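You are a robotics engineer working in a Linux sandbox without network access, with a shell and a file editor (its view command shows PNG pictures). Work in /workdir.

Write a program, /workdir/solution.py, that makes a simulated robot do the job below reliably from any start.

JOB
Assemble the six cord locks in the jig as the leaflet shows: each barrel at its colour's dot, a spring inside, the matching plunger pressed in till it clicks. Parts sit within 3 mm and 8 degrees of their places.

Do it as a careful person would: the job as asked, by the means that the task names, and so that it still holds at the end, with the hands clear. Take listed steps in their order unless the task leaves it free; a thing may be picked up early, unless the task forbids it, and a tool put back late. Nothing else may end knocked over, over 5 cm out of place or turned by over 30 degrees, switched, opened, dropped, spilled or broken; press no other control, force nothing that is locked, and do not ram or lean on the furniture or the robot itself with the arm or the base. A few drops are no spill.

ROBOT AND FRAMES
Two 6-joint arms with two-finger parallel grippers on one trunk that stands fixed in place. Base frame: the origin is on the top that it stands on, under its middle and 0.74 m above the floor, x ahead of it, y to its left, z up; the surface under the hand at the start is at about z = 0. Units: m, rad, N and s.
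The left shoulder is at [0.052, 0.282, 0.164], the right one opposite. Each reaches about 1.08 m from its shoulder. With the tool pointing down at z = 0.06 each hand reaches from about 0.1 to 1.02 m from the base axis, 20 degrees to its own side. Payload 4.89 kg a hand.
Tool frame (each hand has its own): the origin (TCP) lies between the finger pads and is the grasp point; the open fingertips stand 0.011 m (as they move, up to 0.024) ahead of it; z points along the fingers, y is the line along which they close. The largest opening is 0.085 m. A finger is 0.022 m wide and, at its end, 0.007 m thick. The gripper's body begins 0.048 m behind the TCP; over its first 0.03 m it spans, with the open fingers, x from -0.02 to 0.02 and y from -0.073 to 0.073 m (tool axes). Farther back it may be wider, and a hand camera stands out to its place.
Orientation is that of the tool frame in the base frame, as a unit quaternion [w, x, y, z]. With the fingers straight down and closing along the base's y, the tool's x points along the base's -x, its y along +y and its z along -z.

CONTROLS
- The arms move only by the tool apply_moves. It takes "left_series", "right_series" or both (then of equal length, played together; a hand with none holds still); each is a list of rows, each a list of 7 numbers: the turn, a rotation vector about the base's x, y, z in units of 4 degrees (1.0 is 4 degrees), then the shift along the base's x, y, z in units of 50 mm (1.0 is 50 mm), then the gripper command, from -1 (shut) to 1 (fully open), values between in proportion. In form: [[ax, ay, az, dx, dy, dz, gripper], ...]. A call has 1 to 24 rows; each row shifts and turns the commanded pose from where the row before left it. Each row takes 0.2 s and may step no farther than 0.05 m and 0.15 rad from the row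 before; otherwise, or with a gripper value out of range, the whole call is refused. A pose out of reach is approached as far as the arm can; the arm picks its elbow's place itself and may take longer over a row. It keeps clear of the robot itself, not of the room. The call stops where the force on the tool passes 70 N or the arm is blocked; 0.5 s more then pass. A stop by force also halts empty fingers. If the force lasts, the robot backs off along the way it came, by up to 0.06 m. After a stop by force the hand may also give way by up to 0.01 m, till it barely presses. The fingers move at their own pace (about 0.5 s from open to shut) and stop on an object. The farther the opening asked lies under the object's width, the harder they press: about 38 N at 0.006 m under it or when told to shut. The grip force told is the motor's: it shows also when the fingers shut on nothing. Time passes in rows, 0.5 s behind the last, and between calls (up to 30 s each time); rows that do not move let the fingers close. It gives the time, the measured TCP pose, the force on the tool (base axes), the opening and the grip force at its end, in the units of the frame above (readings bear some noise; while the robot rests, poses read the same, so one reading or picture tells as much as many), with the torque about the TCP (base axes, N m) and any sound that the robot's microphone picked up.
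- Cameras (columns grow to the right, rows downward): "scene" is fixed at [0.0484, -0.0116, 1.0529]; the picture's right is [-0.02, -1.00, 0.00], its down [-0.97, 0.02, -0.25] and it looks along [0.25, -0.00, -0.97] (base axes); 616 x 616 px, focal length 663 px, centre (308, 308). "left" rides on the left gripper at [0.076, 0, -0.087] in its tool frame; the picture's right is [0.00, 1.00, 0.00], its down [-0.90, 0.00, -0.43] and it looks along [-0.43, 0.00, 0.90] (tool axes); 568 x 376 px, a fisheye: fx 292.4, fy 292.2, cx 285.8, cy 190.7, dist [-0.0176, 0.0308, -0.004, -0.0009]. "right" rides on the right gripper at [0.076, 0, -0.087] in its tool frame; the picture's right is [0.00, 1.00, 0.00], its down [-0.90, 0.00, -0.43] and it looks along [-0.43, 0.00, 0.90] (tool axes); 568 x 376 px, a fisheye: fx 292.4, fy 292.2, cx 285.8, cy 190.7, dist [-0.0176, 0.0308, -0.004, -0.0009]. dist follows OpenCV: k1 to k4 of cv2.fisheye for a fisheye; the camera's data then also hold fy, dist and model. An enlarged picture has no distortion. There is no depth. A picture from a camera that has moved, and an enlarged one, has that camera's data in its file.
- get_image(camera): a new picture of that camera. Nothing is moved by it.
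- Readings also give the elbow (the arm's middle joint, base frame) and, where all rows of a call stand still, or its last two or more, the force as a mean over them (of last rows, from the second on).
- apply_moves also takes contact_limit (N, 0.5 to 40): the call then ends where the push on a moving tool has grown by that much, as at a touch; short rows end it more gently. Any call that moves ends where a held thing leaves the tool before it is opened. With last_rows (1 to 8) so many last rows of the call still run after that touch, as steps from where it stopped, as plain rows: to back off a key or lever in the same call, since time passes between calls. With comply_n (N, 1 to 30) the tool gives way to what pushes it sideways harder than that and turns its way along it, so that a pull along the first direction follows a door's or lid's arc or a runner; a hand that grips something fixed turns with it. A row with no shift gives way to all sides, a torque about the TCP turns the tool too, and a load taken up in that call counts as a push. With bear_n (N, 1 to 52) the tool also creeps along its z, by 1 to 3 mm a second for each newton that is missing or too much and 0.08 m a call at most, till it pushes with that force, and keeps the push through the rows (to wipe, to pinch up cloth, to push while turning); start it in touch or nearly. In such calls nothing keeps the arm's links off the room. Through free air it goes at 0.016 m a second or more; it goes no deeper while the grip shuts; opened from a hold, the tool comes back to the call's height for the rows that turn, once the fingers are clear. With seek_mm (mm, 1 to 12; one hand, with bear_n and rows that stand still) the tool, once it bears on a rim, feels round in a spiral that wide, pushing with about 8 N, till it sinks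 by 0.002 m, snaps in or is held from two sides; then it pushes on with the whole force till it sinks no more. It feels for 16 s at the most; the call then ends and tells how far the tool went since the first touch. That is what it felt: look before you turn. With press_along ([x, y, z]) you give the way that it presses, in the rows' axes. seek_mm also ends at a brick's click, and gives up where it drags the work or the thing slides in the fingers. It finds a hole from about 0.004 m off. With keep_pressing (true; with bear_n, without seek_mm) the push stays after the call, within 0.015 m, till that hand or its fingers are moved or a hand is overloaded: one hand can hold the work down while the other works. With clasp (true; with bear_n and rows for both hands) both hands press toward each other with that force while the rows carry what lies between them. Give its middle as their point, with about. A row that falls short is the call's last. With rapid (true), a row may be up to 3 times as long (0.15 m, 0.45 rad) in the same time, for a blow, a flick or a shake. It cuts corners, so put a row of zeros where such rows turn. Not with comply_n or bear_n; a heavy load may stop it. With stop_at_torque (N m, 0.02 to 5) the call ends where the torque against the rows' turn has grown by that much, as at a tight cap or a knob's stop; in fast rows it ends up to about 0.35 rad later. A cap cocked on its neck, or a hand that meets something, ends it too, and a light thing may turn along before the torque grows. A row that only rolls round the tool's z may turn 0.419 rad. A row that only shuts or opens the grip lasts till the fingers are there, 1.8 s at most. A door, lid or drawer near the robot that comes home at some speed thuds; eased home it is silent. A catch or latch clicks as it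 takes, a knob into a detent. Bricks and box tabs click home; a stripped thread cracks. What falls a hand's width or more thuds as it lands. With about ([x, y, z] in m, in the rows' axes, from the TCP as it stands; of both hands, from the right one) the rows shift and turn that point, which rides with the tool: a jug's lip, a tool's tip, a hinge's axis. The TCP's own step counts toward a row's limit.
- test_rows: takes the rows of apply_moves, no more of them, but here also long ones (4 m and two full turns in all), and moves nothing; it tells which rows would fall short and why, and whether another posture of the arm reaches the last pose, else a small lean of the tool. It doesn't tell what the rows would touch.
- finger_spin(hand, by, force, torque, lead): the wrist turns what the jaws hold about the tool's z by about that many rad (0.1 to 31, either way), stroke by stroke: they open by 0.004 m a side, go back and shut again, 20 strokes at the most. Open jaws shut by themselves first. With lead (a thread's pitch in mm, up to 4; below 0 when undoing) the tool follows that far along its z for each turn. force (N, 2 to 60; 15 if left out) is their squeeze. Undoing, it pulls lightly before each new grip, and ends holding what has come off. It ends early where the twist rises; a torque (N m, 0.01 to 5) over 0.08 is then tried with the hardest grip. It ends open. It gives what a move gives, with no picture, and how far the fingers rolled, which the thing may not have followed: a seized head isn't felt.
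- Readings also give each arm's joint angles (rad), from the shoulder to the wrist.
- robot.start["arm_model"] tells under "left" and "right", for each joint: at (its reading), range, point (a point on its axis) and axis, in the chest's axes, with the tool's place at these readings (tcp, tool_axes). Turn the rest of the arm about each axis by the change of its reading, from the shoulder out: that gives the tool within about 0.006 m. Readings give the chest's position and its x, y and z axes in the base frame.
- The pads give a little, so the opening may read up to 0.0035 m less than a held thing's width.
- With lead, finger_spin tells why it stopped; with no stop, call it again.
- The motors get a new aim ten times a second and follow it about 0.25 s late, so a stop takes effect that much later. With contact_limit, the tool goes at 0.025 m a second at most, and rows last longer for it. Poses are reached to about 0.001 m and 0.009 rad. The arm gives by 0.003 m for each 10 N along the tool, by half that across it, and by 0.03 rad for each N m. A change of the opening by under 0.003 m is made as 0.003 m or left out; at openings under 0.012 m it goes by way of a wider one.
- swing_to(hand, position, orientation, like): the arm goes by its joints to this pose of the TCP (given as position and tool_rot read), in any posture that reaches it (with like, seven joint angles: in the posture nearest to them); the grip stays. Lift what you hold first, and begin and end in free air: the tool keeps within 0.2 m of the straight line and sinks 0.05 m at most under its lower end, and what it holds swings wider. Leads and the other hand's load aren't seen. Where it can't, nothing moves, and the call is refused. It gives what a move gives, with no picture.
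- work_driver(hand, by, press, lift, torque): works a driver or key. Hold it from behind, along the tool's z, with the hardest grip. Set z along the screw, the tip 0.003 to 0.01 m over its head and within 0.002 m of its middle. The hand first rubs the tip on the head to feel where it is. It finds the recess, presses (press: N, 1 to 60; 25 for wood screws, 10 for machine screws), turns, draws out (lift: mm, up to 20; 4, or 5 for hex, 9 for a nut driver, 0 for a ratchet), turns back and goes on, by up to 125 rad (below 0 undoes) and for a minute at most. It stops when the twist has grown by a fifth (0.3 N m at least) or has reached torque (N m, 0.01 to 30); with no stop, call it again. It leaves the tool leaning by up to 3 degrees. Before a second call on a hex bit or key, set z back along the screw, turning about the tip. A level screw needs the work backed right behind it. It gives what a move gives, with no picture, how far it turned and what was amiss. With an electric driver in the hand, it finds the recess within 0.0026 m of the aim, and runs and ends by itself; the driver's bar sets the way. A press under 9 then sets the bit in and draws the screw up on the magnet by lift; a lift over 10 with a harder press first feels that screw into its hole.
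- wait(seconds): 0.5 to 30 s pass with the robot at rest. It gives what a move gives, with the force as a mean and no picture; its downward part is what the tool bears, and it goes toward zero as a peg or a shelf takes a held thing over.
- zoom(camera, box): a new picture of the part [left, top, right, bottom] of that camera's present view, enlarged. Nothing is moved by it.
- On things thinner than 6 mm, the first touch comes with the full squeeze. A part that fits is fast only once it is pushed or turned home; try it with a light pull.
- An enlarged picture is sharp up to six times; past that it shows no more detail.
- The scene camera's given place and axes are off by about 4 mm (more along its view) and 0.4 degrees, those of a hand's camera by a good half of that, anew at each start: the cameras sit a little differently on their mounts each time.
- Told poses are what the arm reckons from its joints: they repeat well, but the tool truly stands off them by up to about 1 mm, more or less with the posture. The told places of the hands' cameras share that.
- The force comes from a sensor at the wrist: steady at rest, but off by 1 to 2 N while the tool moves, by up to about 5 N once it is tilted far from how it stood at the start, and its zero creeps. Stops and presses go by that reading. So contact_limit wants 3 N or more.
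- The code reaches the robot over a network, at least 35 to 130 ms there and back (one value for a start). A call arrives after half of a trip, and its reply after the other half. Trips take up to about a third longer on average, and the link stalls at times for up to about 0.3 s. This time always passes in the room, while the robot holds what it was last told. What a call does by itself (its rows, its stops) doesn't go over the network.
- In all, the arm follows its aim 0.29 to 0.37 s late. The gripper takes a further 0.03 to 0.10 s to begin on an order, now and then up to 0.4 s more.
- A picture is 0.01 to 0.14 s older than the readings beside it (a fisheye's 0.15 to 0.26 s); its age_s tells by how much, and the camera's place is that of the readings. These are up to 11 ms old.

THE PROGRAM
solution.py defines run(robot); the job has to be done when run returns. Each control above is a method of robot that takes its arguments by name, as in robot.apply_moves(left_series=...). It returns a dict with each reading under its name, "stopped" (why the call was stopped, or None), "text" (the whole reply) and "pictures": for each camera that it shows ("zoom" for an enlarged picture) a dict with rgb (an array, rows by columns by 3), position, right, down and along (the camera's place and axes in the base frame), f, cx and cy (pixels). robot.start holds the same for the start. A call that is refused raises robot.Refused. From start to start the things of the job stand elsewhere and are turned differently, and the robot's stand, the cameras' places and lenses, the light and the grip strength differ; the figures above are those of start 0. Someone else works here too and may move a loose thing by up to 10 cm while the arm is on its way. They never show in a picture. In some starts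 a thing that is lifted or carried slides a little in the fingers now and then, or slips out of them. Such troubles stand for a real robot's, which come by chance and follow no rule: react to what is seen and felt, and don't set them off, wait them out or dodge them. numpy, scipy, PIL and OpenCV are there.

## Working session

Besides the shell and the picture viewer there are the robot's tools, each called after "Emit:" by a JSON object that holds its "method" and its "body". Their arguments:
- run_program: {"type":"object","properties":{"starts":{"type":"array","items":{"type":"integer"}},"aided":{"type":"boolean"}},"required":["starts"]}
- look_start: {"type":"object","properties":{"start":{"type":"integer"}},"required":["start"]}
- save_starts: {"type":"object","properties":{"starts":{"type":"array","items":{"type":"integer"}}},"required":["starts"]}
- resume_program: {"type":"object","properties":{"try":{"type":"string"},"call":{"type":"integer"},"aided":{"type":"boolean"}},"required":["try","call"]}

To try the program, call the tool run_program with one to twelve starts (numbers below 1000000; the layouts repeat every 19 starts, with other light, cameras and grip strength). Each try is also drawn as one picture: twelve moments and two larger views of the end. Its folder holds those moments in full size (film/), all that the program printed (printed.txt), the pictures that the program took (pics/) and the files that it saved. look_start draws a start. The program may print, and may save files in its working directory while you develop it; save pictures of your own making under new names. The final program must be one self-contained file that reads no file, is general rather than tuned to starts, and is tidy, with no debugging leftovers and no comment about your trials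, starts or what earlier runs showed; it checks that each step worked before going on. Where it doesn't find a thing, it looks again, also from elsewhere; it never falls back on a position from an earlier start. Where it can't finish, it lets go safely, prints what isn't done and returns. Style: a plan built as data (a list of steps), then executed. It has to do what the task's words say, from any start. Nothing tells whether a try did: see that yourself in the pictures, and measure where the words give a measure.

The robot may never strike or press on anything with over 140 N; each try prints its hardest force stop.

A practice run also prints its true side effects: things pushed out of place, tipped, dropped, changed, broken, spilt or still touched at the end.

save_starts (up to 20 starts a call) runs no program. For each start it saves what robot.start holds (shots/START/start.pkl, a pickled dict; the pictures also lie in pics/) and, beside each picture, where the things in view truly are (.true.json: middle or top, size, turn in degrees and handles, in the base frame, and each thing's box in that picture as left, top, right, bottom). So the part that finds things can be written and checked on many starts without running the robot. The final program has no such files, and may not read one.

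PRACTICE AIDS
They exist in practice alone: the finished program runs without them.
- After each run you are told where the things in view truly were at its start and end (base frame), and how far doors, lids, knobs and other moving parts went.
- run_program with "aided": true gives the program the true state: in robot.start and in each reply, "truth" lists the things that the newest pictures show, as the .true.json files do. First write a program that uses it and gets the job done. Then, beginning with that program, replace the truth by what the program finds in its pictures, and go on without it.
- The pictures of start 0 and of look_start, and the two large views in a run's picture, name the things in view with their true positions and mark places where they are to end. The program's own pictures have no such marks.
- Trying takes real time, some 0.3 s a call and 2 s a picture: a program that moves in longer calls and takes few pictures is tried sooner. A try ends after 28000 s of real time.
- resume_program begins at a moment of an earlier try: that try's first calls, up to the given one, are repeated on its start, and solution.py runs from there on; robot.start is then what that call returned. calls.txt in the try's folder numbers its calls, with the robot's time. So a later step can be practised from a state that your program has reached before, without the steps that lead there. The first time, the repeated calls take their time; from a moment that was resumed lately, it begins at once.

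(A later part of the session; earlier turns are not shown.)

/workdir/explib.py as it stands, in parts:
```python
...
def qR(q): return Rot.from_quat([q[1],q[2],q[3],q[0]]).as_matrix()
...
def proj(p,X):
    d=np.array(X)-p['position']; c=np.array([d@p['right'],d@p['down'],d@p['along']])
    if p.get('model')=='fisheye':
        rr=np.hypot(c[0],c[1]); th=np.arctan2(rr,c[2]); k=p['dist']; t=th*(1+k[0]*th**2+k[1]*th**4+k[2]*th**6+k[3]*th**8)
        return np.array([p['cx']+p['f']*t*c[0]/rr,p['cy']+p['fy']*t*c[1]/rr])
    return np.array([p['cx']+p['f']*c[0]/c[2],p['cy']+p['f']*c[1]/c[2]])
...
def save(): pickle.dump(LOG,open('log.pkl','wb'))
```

View /workdir/v/a.png

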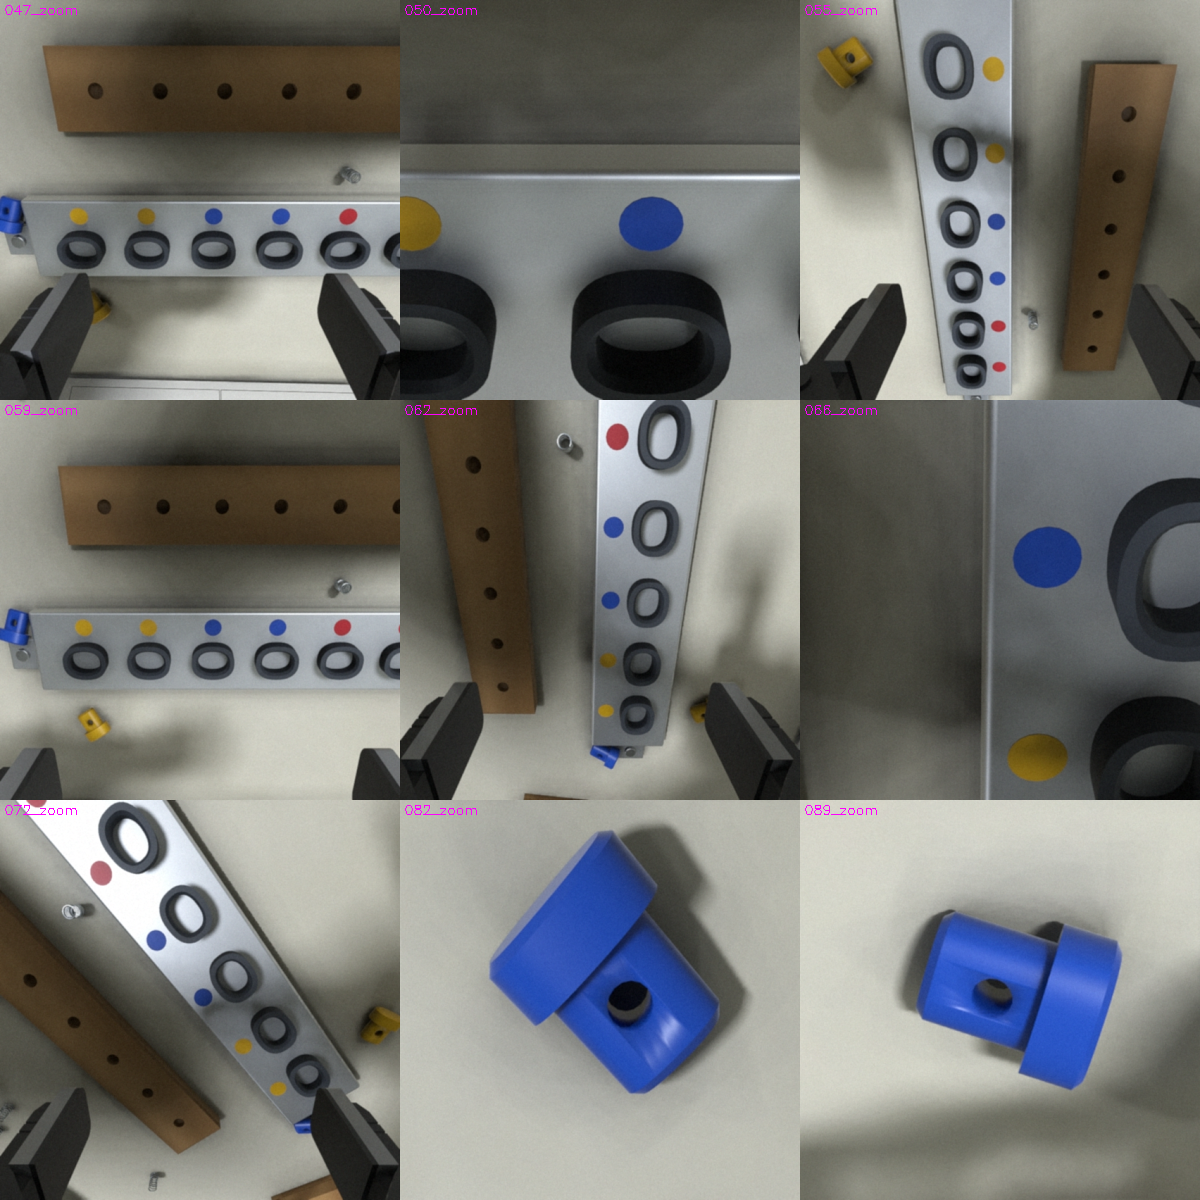

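View /workdir/v/b.png

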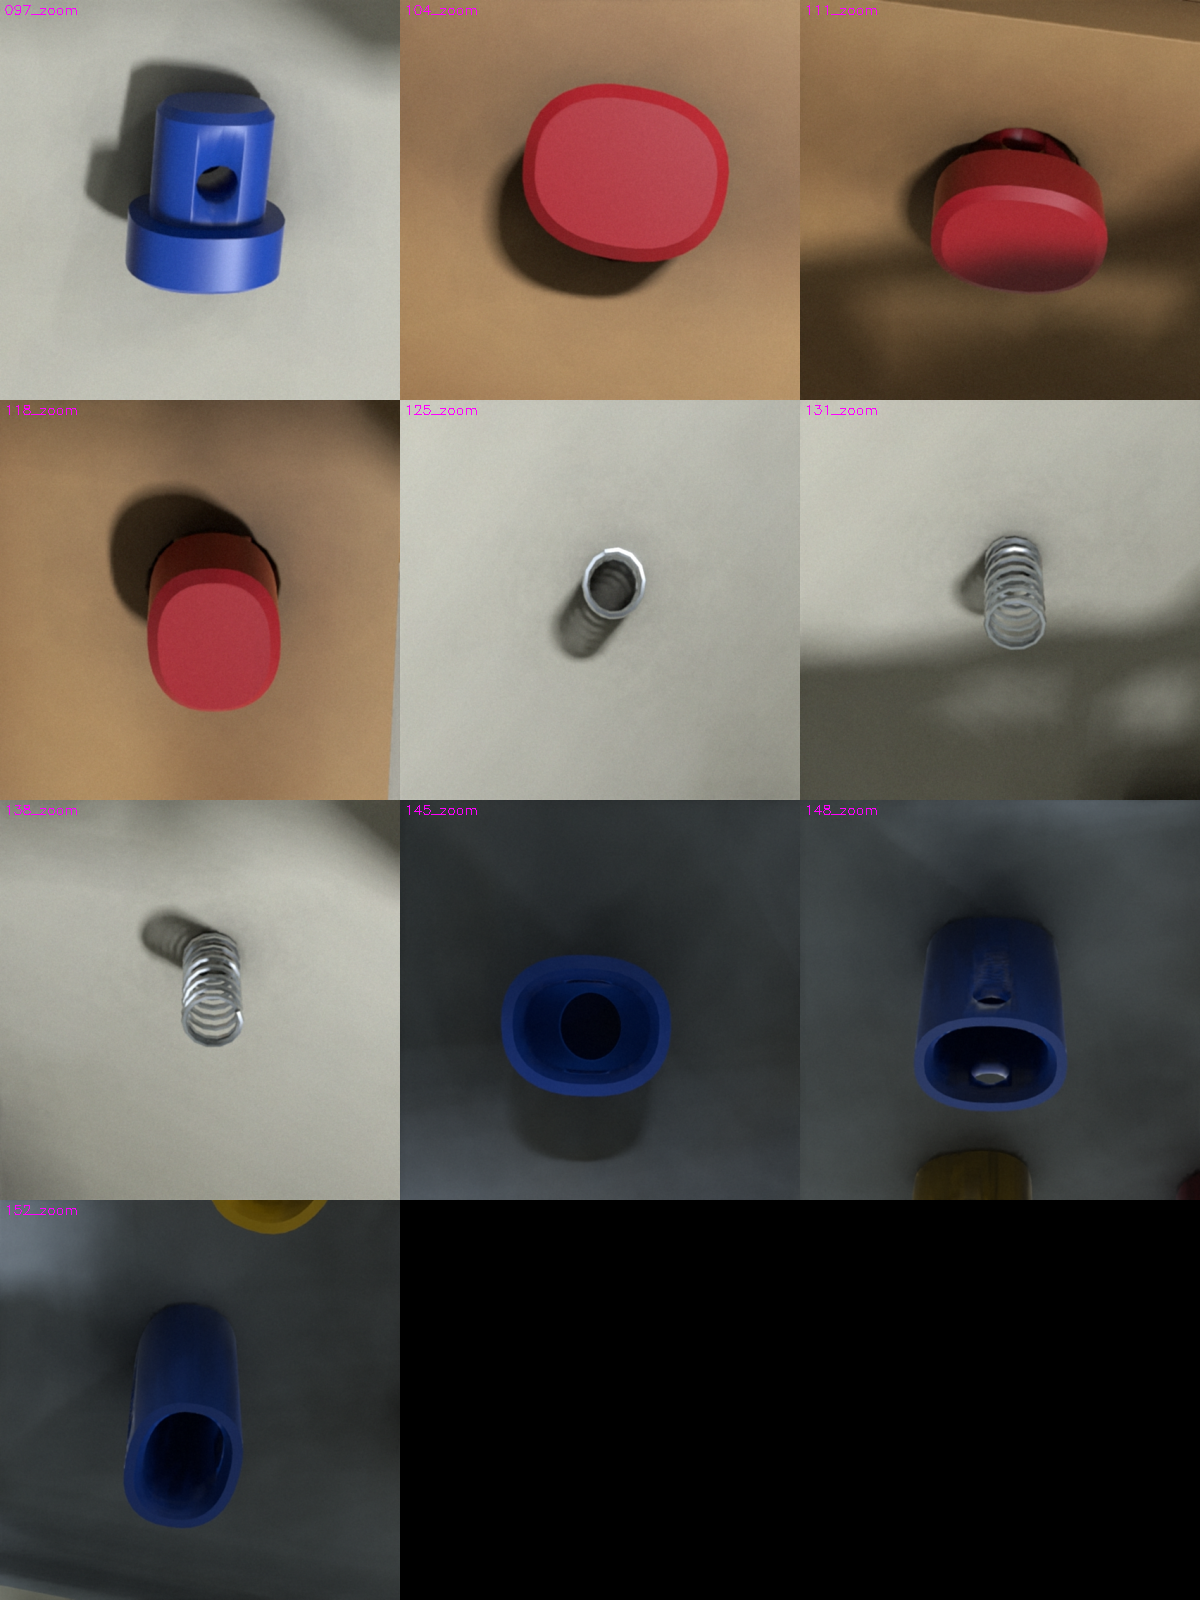

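```bash
cd /workdir; ls runs/006_start15/; cat > ba.py <<'E'
import pickle,numpy as np,cv2
from scipy.optimize import least_squares
from explib import *
L=pickle.load(open('runs/006_start15/log.pkl','rb'))
def camtool(e):
    h=e['cam']; p=np.array(e['read'][h+'_position']); Rm=qR(e['read'][h+'_tool_rot']); c=e['pic']
    return Rm.T@(c['position']-p), Rm.T@np.array([c['right'],c['down'],c['along']]).T
for e in L[:4]+L[-2:]: 
    t,Rc=camtool(e); print(e['tag'],np.round(t*1000,2),np.round(Rc.T,4).tolist(), e['pic']['f'])
def blobs(im):
    f=im.astype(np.float32)+3; r,g,b=f[...,0],f[...,1],f[...,2]; s=r+g+b
    out=[]
    for n,m in (('r',(r-g)/s>0.13),('b',(b-r)/s>0.16),('y',((g-b)/s>0.17)&(r-g<0.4*r))):
        if n=='r': m&=(abs(g-b)/s<0.07)
        k,lab,st,ce=cv2.connectedComponentsWithStats(m.astype(np.uint8))
        for i in range(1,k):
            if st[i,4]>60 and st[i,0]>0 and st[i,1]>0 and st[i,0]+st[i,2]<568 and st[i,1]+st[i,3]<568: out.append((n,ce[i],st[i,4]))
    return out
def back(c,u,z):
    d=c['along']+(u[0]-c['cx'])/c['f']*c['right']+(u[1]-c['cy'])/c['f']*c['down']; return c['position']+d*(z-c['position'][2])/d[2]
obs=[]
for e in L:
    if e['tag'] in('jig','ring'):
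        c=e['pic']
        for n,u,a in blobs(c['rgb']):
            X=back(c,u,0.01)
            if 0.29<X[0]<0.34 and -0.07<X[1]<0.2:
                k=int(round((X[1]+0.05)/0.045)); obs.append((e,k,u)); print(n,k,np.round(X*1000,1),a,end=' | ')
        print()
def fix(c,x):
    Rc=np.array([c['right'],c['down'],c['along']]).T
    U,_,V=np.linalg.svd(Rc); Rc=U@V
    R2=Rc@Rot.from_rotvec(x[3:6]).as_matrix(); d=dict(c); d['position']=c['position']+Rc@x[:3]; d['right'],d['down'],d['along']=R2.T; return d
def res(x):
    o=x[6:9]; a=x[9]; pitch=x[10]; r=[]
    for e,k,u in obs:
        X=o+k*pitch*np.array([np.sin(a),np.cos(a),0]); c=fix(e['pic'],x)
        r+=list((proj(c,X)-u)/c['f']*np.linalg.norm(X-c['position'])*1000)
    return np.array(r+list(x[:3]/0.002*0.2)+list(x[3:6]/0.004*0.2))
if __name__=='__main__':
    s=least_squares(res,[0,0,0,0,0,0,0.315,-0.05,0.01,0,0.045],x_scale=1e-3)
    print(np.round(s.x*1000,2)); print(np.round(s.fun[:-6].reshape(-1,2).T,2))
    np.save('ba15.npy',s.x)
E
python3 ba.py
```

```text
calls.txt
film
film.png
log.pkl
pics
printed.txt
solution.py
jig [ 76.5  -0.4 -86.7] [[-0.0015, 1.0, 0.0002], [-0.9023, -0.0012, -0.431], [-0.431, -0.0009, 0.9023]] 440.9
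ring [ 76.4  -0.8 -86.6] [[-0.0011, 1.0, 0.0001], [-0.9022, -0.001, -0.4311], [-0.4311, -0.0006, 0.9022]] 1107.4
jig [ 76.2    1.24 -86.6 ] [[-0.0008, 1.0, 0.002], [-0.9028, 0.0001, -0.43], [-0.43, -0.0023, 0.9028]] 435.2
jig [ 76.92  -0.88 -86.35] [[-0.0008, 1.0, 0.0004], [-0.9022, -0.0006, -0.4314], [-0.4314, -0.0007, 0.9022]] 571.9
barrel [ 7.601e+01 -2.000e-02 -8.747e+01] [[0.0004, 1.0, -0.0008], [-0.9025, 0.0001, -0.4307], [-0.4307, 0.0009, 0.9024]] 1524.4
fing_0.085 [ 75.75   0.73 -87.5 ] [[-0.0025, 1.0, 0.0003], [-0.9018, -0.002, -0.4322], [-0.4322, -0.0014, 0.9018]] 462.8
r 4 [321.1 142.3  10. ] 445 | b 2 [320.8  49.1  10. ] 444 | b 3 [321.   95.7  10. ] 445 | y 0 [320.4 -44.   10. ] 413 | y 1 [320.7   2.6  10. ] 390 | 
b 2 [322.4  49.5  10. ] 5510 | 
r 4 [319.8 139.5  10. ] 257 | r 5 [320.1 186.2  10. ] 209 | b 2 [319.6  46.3  10. ] 419 | b 3 [319.7  92.9  10. ] 329 | y 0 [319.2 -46.9  10. ] 743 | y 1 [319.3  -0.4  10. ] 527 | 
r 4 [320.4 140.8  10. ] 422 | b 2 [320.2  48.6  10. ] 425 | b 3 [320.3  94.8  10. ] 426 | y 0 [319.8 -43.5  10. ] 391 | y 1 [320.    2.6  10. ] 378 | 
r 4 [324.1 141.1  10. ] 894 | b 3 [324.   94.6  10. ] 655 | b 2 [323.9  48.   10. ] 502 | y 1 [323.8   1.5  10. ] 325 | y 0 [323.6 -45.2  10. ] 274 | 
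b 2 [324.   46.9  10. ] 6662 | y 1 [323.9  -0.6  10. ] 4351 | 
r 4 [324.4 139.4  10. ] 710 | b 3 [324.1  92.9  10. ] 583 | b 2 [323.9  46.3  10. ] 490 | y 1 [ 3.238e+02 -3.000e-01  1.000e+01] 363 | y 0 [323.6 -46.9  10. ] 301 | 
[ -2.52   3.     2.05   1.87   1.96   2.15 320.86 -43.45  15.47   4.99
  45.1 ]
[[-0.12  0.01 -0.05 -0.03 -0.01  0.09 -0.08 -0.07  0.01  0.01  0.   -0.12
   0.21  0.24  0.16  0.07  0.15  0.05 -0.01 -0.06 -0.16 -0.1   0.3   0.31
  -0.2  -0.1  -0.1  -0.18 -0.19]
 [-0.03 -0.03 -0.04  0.11  0.02 -0.16 -0.07 -0.06 -0.14 -0.12 -0.15 -0.03
  -0.    0.    0.01  0.04  0.04  0.15  0.11  0.1   0.18  0.08  0.08  0.05
  -0.02 -0.01 -0.01 -0.   -0.05]]
```

```bash
cd /workdir; cat > t1.py <<'E'
import pickle,numpy as np
from explib import *
np.set_printoptions(suppress=True,linewidth=200)
for run in ('005_start15','006_start15'):
  L=pickle.load(open(f'runs/{run}/log.pkl','rb'))
  for e in L:
    h=e['cam']
    if h=='scene': continue
    p=np.array(e['read'][h+'_position']); Rm=qR(e['read'][h+'_tool_rot']); c=e['pic']
    Rc=np.array([c['right'],c['down'],c['along']]).T
    N=np.array([[0,1,0],[-0.9026,0,-0.4305],[-0.4305,0,0.9026]]).T
    w=Rot.from_matrix(Rm.T@Rc@N.T).as_rotvec()
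    t=Rm.T@(c['position']-p)
    print(e['tag'][:8].ljust(8),h[0],np.round(p,3),'yaw',round(np.degrees(np.arctan2(-Rm[1,0],-Rm[0,0]))),np.round(t*1000,2),'base',np.round(Rm@(t-[0.076,0,-0.087])*1000,2),np.round(w*1000,1))
for i in range(0,19,3):
    s=pickle.load(open(f'shots/{i}/start.pkl','rb'))
    for h in('left','right'):
        p=np.array(s[h+'_position']); Rm=qR(s[h+'_tool_rot']); c=s['pictures'][h]
        Rc=np.array([c['right'],c['down'],c['along']]).T
        print(i,h,np.round(Rm.T@(c['position']-p)*1000,2),np.round(Rot.from_matrix(Rm.T@Rc@N.T).as_rotvec()*1000,1), np.round((np.array(s['arm_model'][h]['tcp'])+s['chest position']-p)*1000,1))
E
python3 t1.py
```

```text
fing_0.0 r [ 0.48  -0.419  0.1  ] yaw 0 [ 76.6   -0.59 -86.5 ] base [-0.6 -0.6 -0.5] [ 0.5 -1.1  2.3]
fing_0.0 r [ 0.48  -0.419  0.1  ] yaw 0 [ 76.6   -0.59 -86.5 ] base [-0.6 -0.6 -0.5] [ 0.4 -1.1  2.3]
fing_0.0 r [ 0.48  -0.419  0.1  ] yaw 0 [ 76.6   -0.59 -86.5 ] base [-0.6 -0.6 -0.5] [ 0.5 -1.1  2.3]
fing_0.0 r [ 0.48  -0.419  0.1  ] yaw 0 [ 76.6   -0.59 -86.5 ] base [-0.6 -0.6 -0.5] [ 0.4 -1.1  2.3]
fing_0.0 r [ 0.48  -0.419  0.1  ] yaw 0 [ 76.6   -0.59 -86.5 ] base [-0.6 -0.6 -0.5] [ 0.4 -1.1  2.3]
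jig      r [0.31 0.04 0.12] yaw 0 [ 76.5  -0.4 -86.7] base [-0.5 -0.4 -0.3] [ 0.2 -0.6  1.5]
ring     r [0.31 0.04 0.05] yaw 0 [ 76.4  -0.8 -86.6] base [-0.4 -0.8 -0.4] [ 0.1 -0.7  1.1]
jig      r [0.31 0.04 0.12] yaw 90 [ 76.2    1.24 -86.6 ] base [-1.25 -0.2  -0.4 ] [2.1 0.5 0.8]
jig      r [0.31  0.041 0.2  ] yaw 0 [ 76.92  -0.88 -86.35] base [-0.93 -0.88 -0.65] [ 0.4 -1.   0.8]
jig      r [0.31  0.041 0.12 ] yaw -90 [ 75.18  -1.04 -86.6 ] base [-1.04 -0.82 -0.39] [-0.7  0.3  0.3]
ring     r [0.31  0.04  0.051] yaw -90 [ 75.24  -0.62 -86.49] base [-0.61 -0.75 -0.51] [-1.5  0.4  2.6]
jig      r [0.312 0.039 0.119] yaw -129 [ 74.62  -0.52 -86.67] base [-1.28 -0.75 -0.33] [-0.8  1.2  1. ]
lying    r [ 0.387 -0.253  0.05 ] yaw -150 [ 74.96   0.05 -86.34] base [-0.87 -0.57 -0.65] [-1.5  0.9  2.5]
lying    r [ 0.443 -0.214  0.051] yaw 0 [ 76.6   -0.35 -86.4 ] base [-0.6  -0.35 -0.6 ] [-0.1 -0.2  1.4]
lying    r [ 0.452 -0.224  0.05 ] yaw 80 [ 76.14   1.01 -86.71] base [-1.02  0.03 -0.29] [1.7 0.8 0.5]
rack     r [ 0.335 -0.231  0.05 ] yaw 0 [ 76.43  -0.59 -86.35] base [-0.43 -0.6  -0.65] [ 1.2 -0.7  1.7]
rack     r [ 0.248 -0.231  0.05 ] yaw 0 [ 76.33  -0.59 -86.65] base [-0.33 -0.6  -0.35] [ 1.  -1.1  1.7]
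rack     r [ 0.257 -0.24   0.05 ] yaw 80 [ 76.4    0.58 -86.44] base [-0.64 -0.28 -0.57] [ 0.9 -0.8  0.6]
spring   r [ 0.256 -0.062  0.06 ] yaw 0 [ 76.47  -0.16 -86.55] base [-0.48 -0.16 -0.45] [ 0.9 -1.4  0.9]
spring   r [ 0.171 -0.061  0.051] yaw 0 [ 76.57  -0.56 -86.15] base [-0.58 -0.56 -0.85] [ 0.8 -1.3  1.3]
spring   r [ 0.178 -0.071  0.051] yaw 80 [ 76.32   0.48 -86.5 ] base [-0.53 -0.23 -0.5 ] [ 1.7 -0.2  1. ]
barrel   l [0.424 0.335 0.06 ] yaw 0 [ 75.55   0.47 -87.71] base [0.45 0.48 0.71] [-0.3 -0.2  0.8]
barrel   l [0.338 0.334 0.06 ] yaw 0 [ 75.85   0.38 -87.6 ] base [0.15 0.37 0.6 ] [ 0.7 -2.1  2.1]
barrel   l [0.346 0.343 0.06 ] yaw -80 [ 76.01  -0.02 -87.47] base [-0.02  0.    0.47] [-0.8 -0.2 -0.4]
fing_0.0 l [0.4  0.55 0.1 ] yaw 0 [ 75.75   0.73 -87.5 ] base [0.25 0.73 0.51] [ 0.3 -1.9  2.5]
0 left [ 76.   -0.3 -87.4] [-0.4 -0.6  0.9] [-0.1  0.2 -0.1]
0 right [ 74.7  -0.5 -86.7] [-0.5  0.4  1. ] [ 0.1  0.3 -0.1]
3 left [ 75.8  -0.4 -87.6] [0.6 0.3 0.6] [ 0.  -0.1  0.2]
3 right [ 74.63  -0.18 -86.35] [ 1.3  0.1 -0.1] [ 0.  -0.2  0. ]
6 left [ 76.    -0.45 -87.5 ] [-0.8  1.  -0.9] [-0.2  0.1  0.2]
6 right [ 74.6   0.1 -86.7] [-0.9  0.3 -0.6] [0.2 0.1 0.5]
9 left [ 75.4    0.15 -87.6 ] [ 0.2 -1.3 -1.4] [-0.1  0.1  0. ]
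9 right [ 76.5   0.4 -86.7] [-0.3 -1.1 -0.5] [-0.1  0.1  0.2]
12 left [ 75.83  -0.45 -87.15] [-0.   1.3  0.2] [-0.2  0.2 -0.2]
12 right [ 75.    0.6 -86.7] [0.1 0.3 1.7] [-0.1  0.3  0.1]
15 left [ 75.6   0.4 -87.6] [ 0.4 -0.6  0.9] [-0.1  0.1  0. ]
15 right [ 76.6  -0.7 -86.6] [ 0.1 -0.7  1.3] [-0.1 -0.1  0. ]
18 left [ 75.7    0.53 -87.4 ] [-0.7  1.7 -0.2] [ 0.1  0.  -0.1]
18 right [ 76.1  -1.  -86.1] [ 0.1  1.3 -0.2] [ 0.   0.  -0.2]
```

```bash
cd /workdir; cat > ba2.py <<'E'
import io,contextlib
with contextlib.redirect_stdout(io.StringIO()):
    from ba import *
np.set_printoptions(suppress=True,linewidth=200)
N=np.array([[0,1,0],[-0.9026,0,-0.4305],[-0.4305,0,0.9026]]).T
def fix2(e,x,mode):
    c=e['pic']; h=e['cam']
    Rc=np.array([c['right'],c['down'],c['along']]).T
    U,_,V=np.linalg.svd(Rc); Rc=U@V
    Rt=Rc@N.T
    if mode==2:
        Rt=qR(e['read'][h+'_tool_rot']); Rc=Rt@N
    p=np.array(e['read'][h+'_position'])+Rt@[0.076,0,-0.087] if mode else c['position']
    d=dict(c); d['position']=p+Rt@x[:3]; d['right'],d['down'],d['along']=(Rc@Rot.from_rotvec(x[3:6]).as_matrix()).T; return d
if __name__=='__main__':
  for mode in (0,1,2):
    def res(x):
        o=x[6:9]; a=x[9]; pitch=x[10]; r=[]
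        for e,k,u in obs:
            X=o+k*pitch*np.array([np.sin(a),np.cos(a),0]); c=fix2(e,x,mode)
            r+=list((proj(c,X)-u)/c['f']*np.linalg.norm(X-c['position'])*1000)
        return np.array(r+list(x[:3]/0.002*0.1)+list(x[3:6]/0.004*0.1)+[(pitch-0.045)*1e5])
    s=least_squares(res,[0,0,0,0,0,0,0.315,-0.05,0.01,0,0.045],x_scale=1e-3)
    print(mode,np.round(s.x*1000,2),'rms',np.sqrt(np.mean(s.fun[:-7]**2))); print(np.round(s.fun[:-7].reshape(-1,2).T,1))
E
python3 ba2.py
```

```text
0 [ -3.91  -2.45   2.19   2.69   1.58   3.07 320.75 -43.27  14.18   5.98  45.  ] rms 0.11315131685289094
[[-0.1  0.  -0.1 -0.  -0.   0.1 -0.1 -0.1  0.   0.   0.  -0.1  0.1  0.2  0.1  0.1  0.2  0.  -0.  -0.1 -0.2 -0.1  0.3  0.3 -0.2 -0.1 -0.1 -0.2 -0.2]
 [-0.  -0.  -0.1  0.1  0.  -0.1 -0.   0.  -0.2 -0.1 -0.2 -0.  -0.  -0.  -0.   0.   0.   0.2  0.1  0.1  0.2  0.1  0.1  0.1 -0.  -0.  -0.  -0.  -0. ]]
1 [ -4.59  -1.93   4.08   4.67  -1.08   1.64 321.74 -42.75  12.45   5.55  45.  ] rms 0.15626732710704713
[[ 0.   0.   0.   0.1  0.1 -0.4  0.   0.1  0.1  0.1  0.1 -0.  -0.   0.1 -0.   0.1  0.1 -0.  -0.  -0.1 -0.1 -0.1  0.4  0.4 -0.2 -0.2 -0.2 -0.3 -0.2]
 [ 0.3  0.2  0.2  0.2  0.2  0.  -0.   0.1 -0.2 -0.2 -0.2 -0.1 -0.1 -0.1 -0.1 -0.1 -0.1  0.2  0.   0.   0.1  0.1 -0.2 -0.2  0.  -0.1 -0.1 -0.   0. ]]
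2 [ -4.46  -2.02   3.99   4.22  -0.95   1.76 321.65 -42.72  12.61   4.78  45.  ] rms 0.13698531429168326
[[ 0.1  0.1  0.1  0.1  0.1 -0.4  0.   0.1  0.1  0.1  0.1 -0.  -0.   0.1 -0.1  0.1  0.  -0.1 -0.1 -0.1 -0.1 -0.   0.4  0.3 -0.1 -0.1 -0.2 -0.2 -0.2]
 [ 0.3  0.1  0.2  0.2  0.1 -0.  -0.1  0.  -0.2 -0.2 -0.2 -0.1 -0.  -0.1 -0.  -0.1 -0.   0.1  0.   0.   0.1  0.1 -0.1 -0.1 -0.  -0.1 -0.1 -0.   0. ]]
```

```bash
cd /workdir; cat > geo.py <<'E'
import pickle,numpy as np,cv2
from scipy.optimize import least_squares
from scipy.ndimage import map_coordinates, gaussian_filter
from scipy.spatial.transform import Rotation as Rot
np.set_printoptions(suppress=True,linewidth=200)
N=np.array([[0,1,0],[-0.9026,0,-0.4305],[-0.4305,0,0.9026]]).T
def pj(c,X):
    d=(X-c['position'])@np.array([c['right'],c['down'],c['along']]).T
    return np.c_[c['cx']+c['f']*d[:,0]/d[:,2],c['cy']+c['f']*d[:,1]/d[:,2]]
def hull_sd(P,U):
    H=P[cv2.convexHull(P.astype(np.float32),returnPoints=False)[:,0]]
    E=np.roll(H,-1,0)-H; n=np.c_[E[:,1],-E[:,0]]; n/=np.linalg.norm(n,axis=1)[:,None]+1e-12
    if ((H.mean(0)-H)*n).sum()>0: n=-n
    return ((U[:,None]-H[None])*n[None]).sum(2).max(1)
def sd(c,solids,U): return np.min([hull_sd(pj(c,s),U) for s in solids],0)
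def contour(S,level):
    m=(S>level).astype(np.uint8); cs,_=cv2.findContours(m,cv2.RETR_EXTERNAL,cv2.CHAIN_APPROX_NONE)
    out=[]
    gy,gx=np.gradient(gaussian_filter(S,1.0))
    for c in cs:
        if len(c)<100: continue
        U=c[:,0].astype(float)
        g=np.c_[gx[c[:,0,1],c[:,0,0]],gy[c[:,0,1],c[:,0,0]]]; g/=np.linalg.norm(g,axis=1)[:,None]+1e-9
        t=np.linspace(-4,4,33); P=U[:,None]+t[None,:,None]*g[:,None]
        v=map_coordinates(S,[P[...,1],P[...,0]],order=1); mid=(v[:,:3].mean(1)+v[:,-3:].mean(1))/2
        fr=((v-v[:,:3].mean(1)[:,None])/(v[:,-3:].mean(1)-v[:,:3].mean(1)+1e-6)[:,None])
        out.append(U+g*(4.125-fr.sum(1)*0.25).clip(-4,4)[:,None])
    return out
def draw(c,solids,im=None,col=(0,255,0)):
    im=c['rgb'][:,:,::-1].copy() if im is None else im
    for s in solids:
        P=pj(c,s); H=cv2.convexHull(P.astype(np.float32))
        cv2.polylines(im,[np.round(H*16).astype(np.int32)],True,col,1,cv2.LINE_AA,4)
    return im
E
cat > fing.py <<'E'
from geo import *
L=[e for e in pickle.load(open('runs/005_start15/log.pkl','rb')) if e['tag'].startswith('fing')]
def tip(w,L=0.0575): return 0.011+np.sqrt(L**2-(w/2-0.0057)**2)-np.sqrt(L**2-(0.0426-0.0057)**2)
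def pads(w,m):
    d,t,rho,ln,hx,Lk=m
    a=np.linspace(0,np.pi/2,8); z=tip(w,Lk)
    o=[(s*(hx-rho+rho*np.cos(b)),z-rho+rho*np.sin(b)) for s in(1,-1) for b in a]+[(hx,z-ln),(-hx,z-ln)]
    return [np.array([(x,s*y,zz) for x,zz in o for y in(w/2-d,w/2+t)]) for s in(1,-1)]
def cam(c,x):
    d=dict(c); d['position']=np.array([0.076,0,-0.087])+x[:3]; d['right'],d['down'],d['along']=(N@Rot.from_rotvec(x[3:6]).as_matrix()).T; return d
m0=np.array([0.001,0.0057,0.004,0.0375,0.011,0.0575]); x0=np.array([-0.0044,-0.002,0.003,0.003,0,0.002])
data=[]
for e in L[:4]:
    c=e['pic']; w=e['read']['right_finger_gap']
    U=np.vstack(contour(-c['rgb'].astype(float).mean(2),-125))
    U=U[(U>3).all(1)&(U<564).all(1)]
    data.append((c,w,U))
x=np.r_[x0,m0]
for gate in (20,8,3,1.5,1.5):
    sel=[]
    for c,w,U in data:
        cc=cam(c,x); s=sd(cc,pads(w,x[6:]),U); P=pj(cc,pads(w,x[6:])[0]); Q=pj(cc,pads(w,x[6:])[1])
        mid=(P[:,0].mean()+Q[:,0].mean())/2; lim=np.abs(P[:,0]-mid).min()
        ok=(abs(s)<gate)&((abs(U[:,0]-mid)<abs(pj(cc,np.array([[-0.011,w/2+0.001,tip(w)-0.0375]]))[0,0]-mid))|(U[:,1]<P[:,1].min()+(20 if w>0.04 else 35)))
        sel.append(U[ok])
    def res(x):
        return np.r_[np.concatenate([sd(cam(c,x),pads(w,x[6:]),U) for (c,w,_),U in zip(data,sel)]),(x[3:6]-x0[3:])/0.002,(x[9]-0.0375)*1e5]
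    s=least_squares(res,x,x_scale=1e-3,loss='soft_l1',f_scale=0.5); x=s.x
    print(np.round(x*1000,2),np.sqrt(np.mean(s.fun**2)),len(s.fun))
ims=[]
for (c,w,_),U in zip(data,sel):
    im=draw(cam(c,x),pads(w,x[6:]))
    for u in U: im[int(round(u[1])),int(round(u[0]))]=(0,0,255)
    ims.append(im)
cv2.imwrite('v/a.png',np.hstack([ims[0],ims[2]]))
E
python3 fing.py
```

```text
[-5.08 -2.12  2.06 25.46 -1.2  -0.32 -0.26  6.89  5.41 38.03 11.39 54.64] 6.166625571680589 3026
[-5.06 -2.12  2.65 22.93 -0.77  0.3  -0.22  6.83  4.95 37.61 11.31 55.35] 1.088845320111177 2766
[-4.95 -2.12  2.77 21.45 -0.77  0.4  -0.22  6.82  4.82 37.52 11.28 55.67] 0.522167038866186 2709
[-4.95 -2.12  2.78 21.54 -0.75  0.39 -0.22  6.83  4.78 37.54 11.27 55.57] 0.49800714320535644 2691
[-4.95 -2.12  2.78 21.54 -0.75  0.39 -0.22  6.83  4.78 37.54 11.27 55.57] 0.49800716141968254 2691
```

View /workdir/v/a.png

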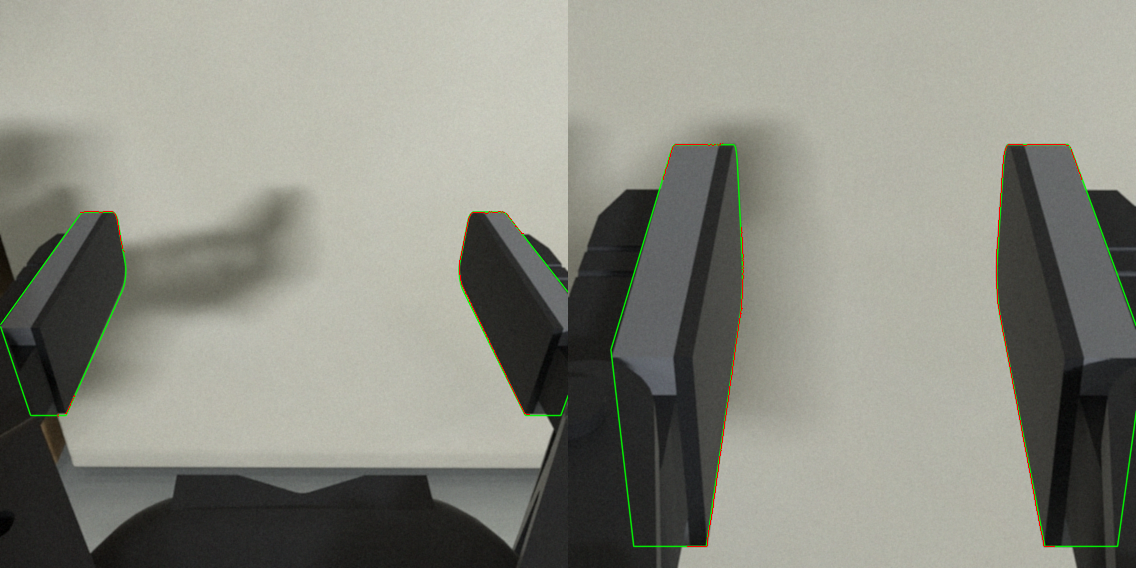

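```bash
cd /workdir; cat >> fing.py <<'E'
print('per picture, rotation held')
for rot in ([0.0045,-0.001,0.0017],[0.012,-0.001,0.0017]):
  for (c,w,_),U in zip(data,sel):
    def res(y):
        m=np.array([y[3],0.0066,0.0048,y[4],y[5],0.0575]); return sd(cam(c,np.r_[y[:3],rot]),pads(w,m),U)
    s=least_squares(res,[*x[:3],0,0.0375,0.011],x_scale=1e-3,loss='soft_l1',f_scale=0.5); print(w,np.round(s.x*1000,2),np.sqrt(np.mean(s.fun**2)),end='  |  ')
    def res(y):
        m=np.array([0,0.0066,0.0048,y[3],0.011,0.0575]); return sd(cam(c,np.r_[y[:3],rot]),pads(w,m),U)
    s=least_squares(res,[*x[:3],0.0375],x_scale=1e-3,loss='soft_l1',f_scale=0.5); print(np.round(s.x*1000,2),np.sqrt(np.mean(s.fun**2)))
E
python3 fing.py | tail -9
```

```text
per picture, rotation held
0.0853 [-4.1  -2.    4.44 -0.04 37.4  10.96] 0.34807572509979473  |  [-4.16 -2.01  4.54 37.31] 0.365723983431711
0.0504 [-4.11 -2.    4.34 -0.04 37.25 10.96] 0.2724517672214495  |  [-4.21 -2.    4.55 37.09] 0.2928227787924152
0.0304 [-4.03 -2.03  4.29 -0.03 37.3  11.02] 0.2715689909862815  |  [-4.13 -2.02  4.45 37.25] 0.284335482868804
0.0151 [-4.64 -2.01  5.23 -0.11 36.93 10.96] 0.2948262750496388  |  [-5.57 -1.98  6.87 36.04] 0.6453678543088253
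0.0853 [-4.66 -2.01  3.9  -0.04 37.38 11.03] 0.3646020039021908  |  [-4.72 -2.    3.98 37.36] 0.3652762023575147
0.0504 [-4.76 -2.    3.81 -0.05 37.23 11.03] 0.27050299154894186  |  [-4.86 -2.    3.96 37.19] 0.2739186863782725
0.0304 [-4.72 -2.03  3.77 -0.03 37.3  11.07] 0.2823699949987032  |  [-4.81 -2.03  3.83 37.38] 0.2939738350328042
0.0151 [-5.34 -2.01  4.72 -0.11 36.93 11.01] 0.28894845822124393  |  [-6.24 -1.98  6.27 36.17] 0.6051003663111045
```

```bash
cd /workdir; cat > parts.py <<'E'
from geo import *
L=pickle.load(open('runs/006_start15/log.pkl','rb'))
def cal(e,off=(-0.0042,-0.002,0.0044),rot=(0.0045,-0.001,0.0017)):
    c=e['pic']; h=e['cam']
    Rc=np.array([c['right'],c['down'],c['along']]).T; U,_,V=np.linalg.svd(Rc); Rc=U@V; Rt=Rc@N.T
    d=dict(c); d['position']=np.array(e['read'][h+'_position'])+Rt@(np.array([0.076,0,-0.087])+off); d['right'],d['down'],d['along']=(Rc@Rot.from_rotvec(rot).as_matrix()).T; return d
def oval(a,b,n,z,k=48):
    t=np.linspace(0,2*np.pi,k,endpoint=False); c,s=np.cos(t),np.sin(t)
    return np.c_[a*np.sign(c)*abs(c)**(2/n),b*np.sign(s)*abs(s)**(2/n),np.full(k,z)]
def plunger(m):
    a,b,n,hh,c,a2,b2,n2,c2,ln=m; t=ln/2
    return [np.vstack([oval(a-c,b-c,n,t),oval(a,b,n,t-c),oval(a,b,n,t-hh)]),np.vstack([oval(a2,b2,n2,t-hh),oval(a2,b2,n2,-t+c2),oval(a2-c2,b2-c2,n2,-t)])]
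def place(S,p): 
    R=Rot.from_euler('ZXY',p[3:6]).as_matrix(); return [s@R.T+p[:3]*1e-3 for s in S]
def score(im,col):
    f=gaussian_filter(im.astype(float),(0.7,0.7,0)); r,g,b=f[...,0],f[...,1],f[...,2]
    return {'b':(b-r)/(r+g+b+10),'r':(r-2*g+b)/(r+g+b+10)}[col], {'b':b-r,'r':r-2*g+b}[col]
def cont(im,col):
    S,Lin=score(im,col); m=(S>0.15)
    cs=contour(np.where(cv2.dilate(m.astype(np.uint8),np.ones((9,9)))>0,S,0),0.15)
    return max(cs,key=len)
if __name__=='__main__':
    ly=[cal(e) for e in L if e['tag']=='lying']; Us=[cont(c['rgb'],'b') for c in ly]
    sc=np.array([1e-3,1e-3,1,1e-3,1e-3,1e-3,1e-3,1,1e-3,1e-3])
    m=np.array([10,7.5,2.7,8,1,7.5,5.2,2.7,1,23]); p=np.array([454,-214,7,np.radians(164),np.radians(80),0])
    def res(x): return np.concatenate([sd(c,place(plunger(x[6:16]*sc),x[:6]+np.r_[x[16+2*i:18+2*i],0,0,0,0]),U[::3]) for i,(c,U) in enumerate(zip(ly,Us))]+[x[16:]*5])
    best=min((least_squares(res,np.r_[p[:3],p[3]+d,p[4:],m,np.zeros(6)],loss='soft_l1') for d in (0,np.pi/2,np.pi,-np.pi/2)),key=lambda s:s.cost)
    x=best.x; print(np.round(x[:3],2),np.degrees(x[3:6]).round(2),np.round(x[6:],2),np.sqrt(np.mean(best.fun**2)))
    ims=[draw(c,place(plunger(x[6:16]*sc),x[:6]+np.r_[x[16+2*i:18+2*i],0,0,0,0])) for i,c in enumerate(ly)]
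    rk=[cal(e) for e in L if e['tag']=='rack']; Us=[cont(c['rgb'],'r') for c in rk]
    def res(y): return np.concatenate([sd(c,place(plunger(np.r_[y[4:9],x[11:16]]*sc),np.r_[y[:4],0,0])[:1],U[::3]) for c,U in zip(rk,Us)])
    s=least_squares(res,np.r_[259,-231,17,np.radians(-98),m[:5]],loss='cauchy'); y=s.x; print(y.round(2),np.degrees(y[3]),np.median(abs(s.fun)))
    # barrel
    f=[e for e in L if e['tag']=='fing_0.085'][0]
    import io,contextlib
    with contextlib.redirect_stdout(io.StringIO()): import fing
    c=f['pic']; w=f['read']['left_finger_gap']; U=np.vstack(contour(-c['rgb'].astype(float).mean(2),-110)); U=U[(U>3).all(1)&(U<564).all(1)]
    mm=np.array([0,0.0066,0.0048,0.03735,0.011,0.0575]); z=np.zeros(3)
    for gate in (25,10,4,2):
        cc=fing.cam(c,np.r_[z,0,0,0]); d=sd(cc,fing.pads(w,mm),U); ok=(abs(d)<gate)&(U[:,1]<400)&(abs(U[:,0]-284)<225)
        s=least_squares(lambda z:sd(fing.cam(c,np.r_[z,0,0,0]),fing.pads(w,mm),U[ok]),z,x_scale=1e-3,loss='soft_l1'); z=s.x
    print('left cam',z*1000,np.median(abs(s.fun)),ok.sum())
    br=[cal(e,z,(0,0,0)) for e in L if e['tag']=='barrel']; Us=[cont(c['rgb'],'b') for c in br]
    def barrel(m): return [np.vstack([oval(m[0]*1e-3,m[1]*1e-3,m[2],m[3]*5e-4),oval(m[0]*1e-3,m[1]*1e-3,m[2],-m[3]*5e-4+m[4]*1e-3),oval((m[0]-m[4])*1e-3,(m[1]-m[4])*1e-3,m[2],-m[3]*5e-4)])]
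    def res(y): return np.concatenate([sd(c,place(barrel(y[4:]),np.r_[y[:4],0,0]),U[::3]) for c,U in zip(br,Us)])
    s=least_squares(res,np.r_[348,334,18,np.radians(-92),10,7.5,2.7,27,0.5],loss='soft_l1'); y=s.x; print(y.round(2),np.degrees(y[3]),np.median(abs(s.fun)))
    for c in br:
        c['rgb']=(255*(c['rgb']/255)**0.5).astype(np.uint8); ims.append(draw(c,place(barrel(y[4:]),np.r_[y[:4],0,0])))
    cv2.imwrite('v/a.png',cv2.resize(np.vstack([np.hstack(ims[:3]),np.hstack(ims[3:])]),None,fx=0.7,fy=0.7,interpolation=cv2.INTER_AREA))
E
time python3 parts.py
```

```text
[ 454.24 -214.45    7.18] [126.11  78.16  38.41] [ 9.7   7.35  2.46  7.52  0.59  7.18  4.62  2.44  1.59 22.84 -0.04 -0.25  0.04  0.38  0.   -0.02] 3.458114751169494
[ 259.36 -230.     15.27   -1.71   10.09    7.62    2.39    7.91    0.04] -97.92713587882608 1.4746082294193188
left cam [0.78223554 1.79030974 1.27901679] 0.17730491551798355 300
[347.31 333.68  18.12  -1.6    9.96   7.53   2.42  26.52   0.35] -91.57102855296345 0.5799432232130404/workdir/parts.py:9: RuntimeWarning: divide by zero encountered in power
  return np.c_[a*np.sign(c)*abs(c)**(2/n),b*np.sign(s)*abs(s)**(2/n),np.full(k,z)]
/workdir/parts.py:9: RuntimeWarning: invalid value encountered in multiply
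  return np.c_[a*np.sign(c)*abs(c)**(2/n),b*np.sign(s)*abs(s)**(2/n),np.full(k,z)]

real	2m39.604s
user	5m14.991s
sys	0m0.166s
```

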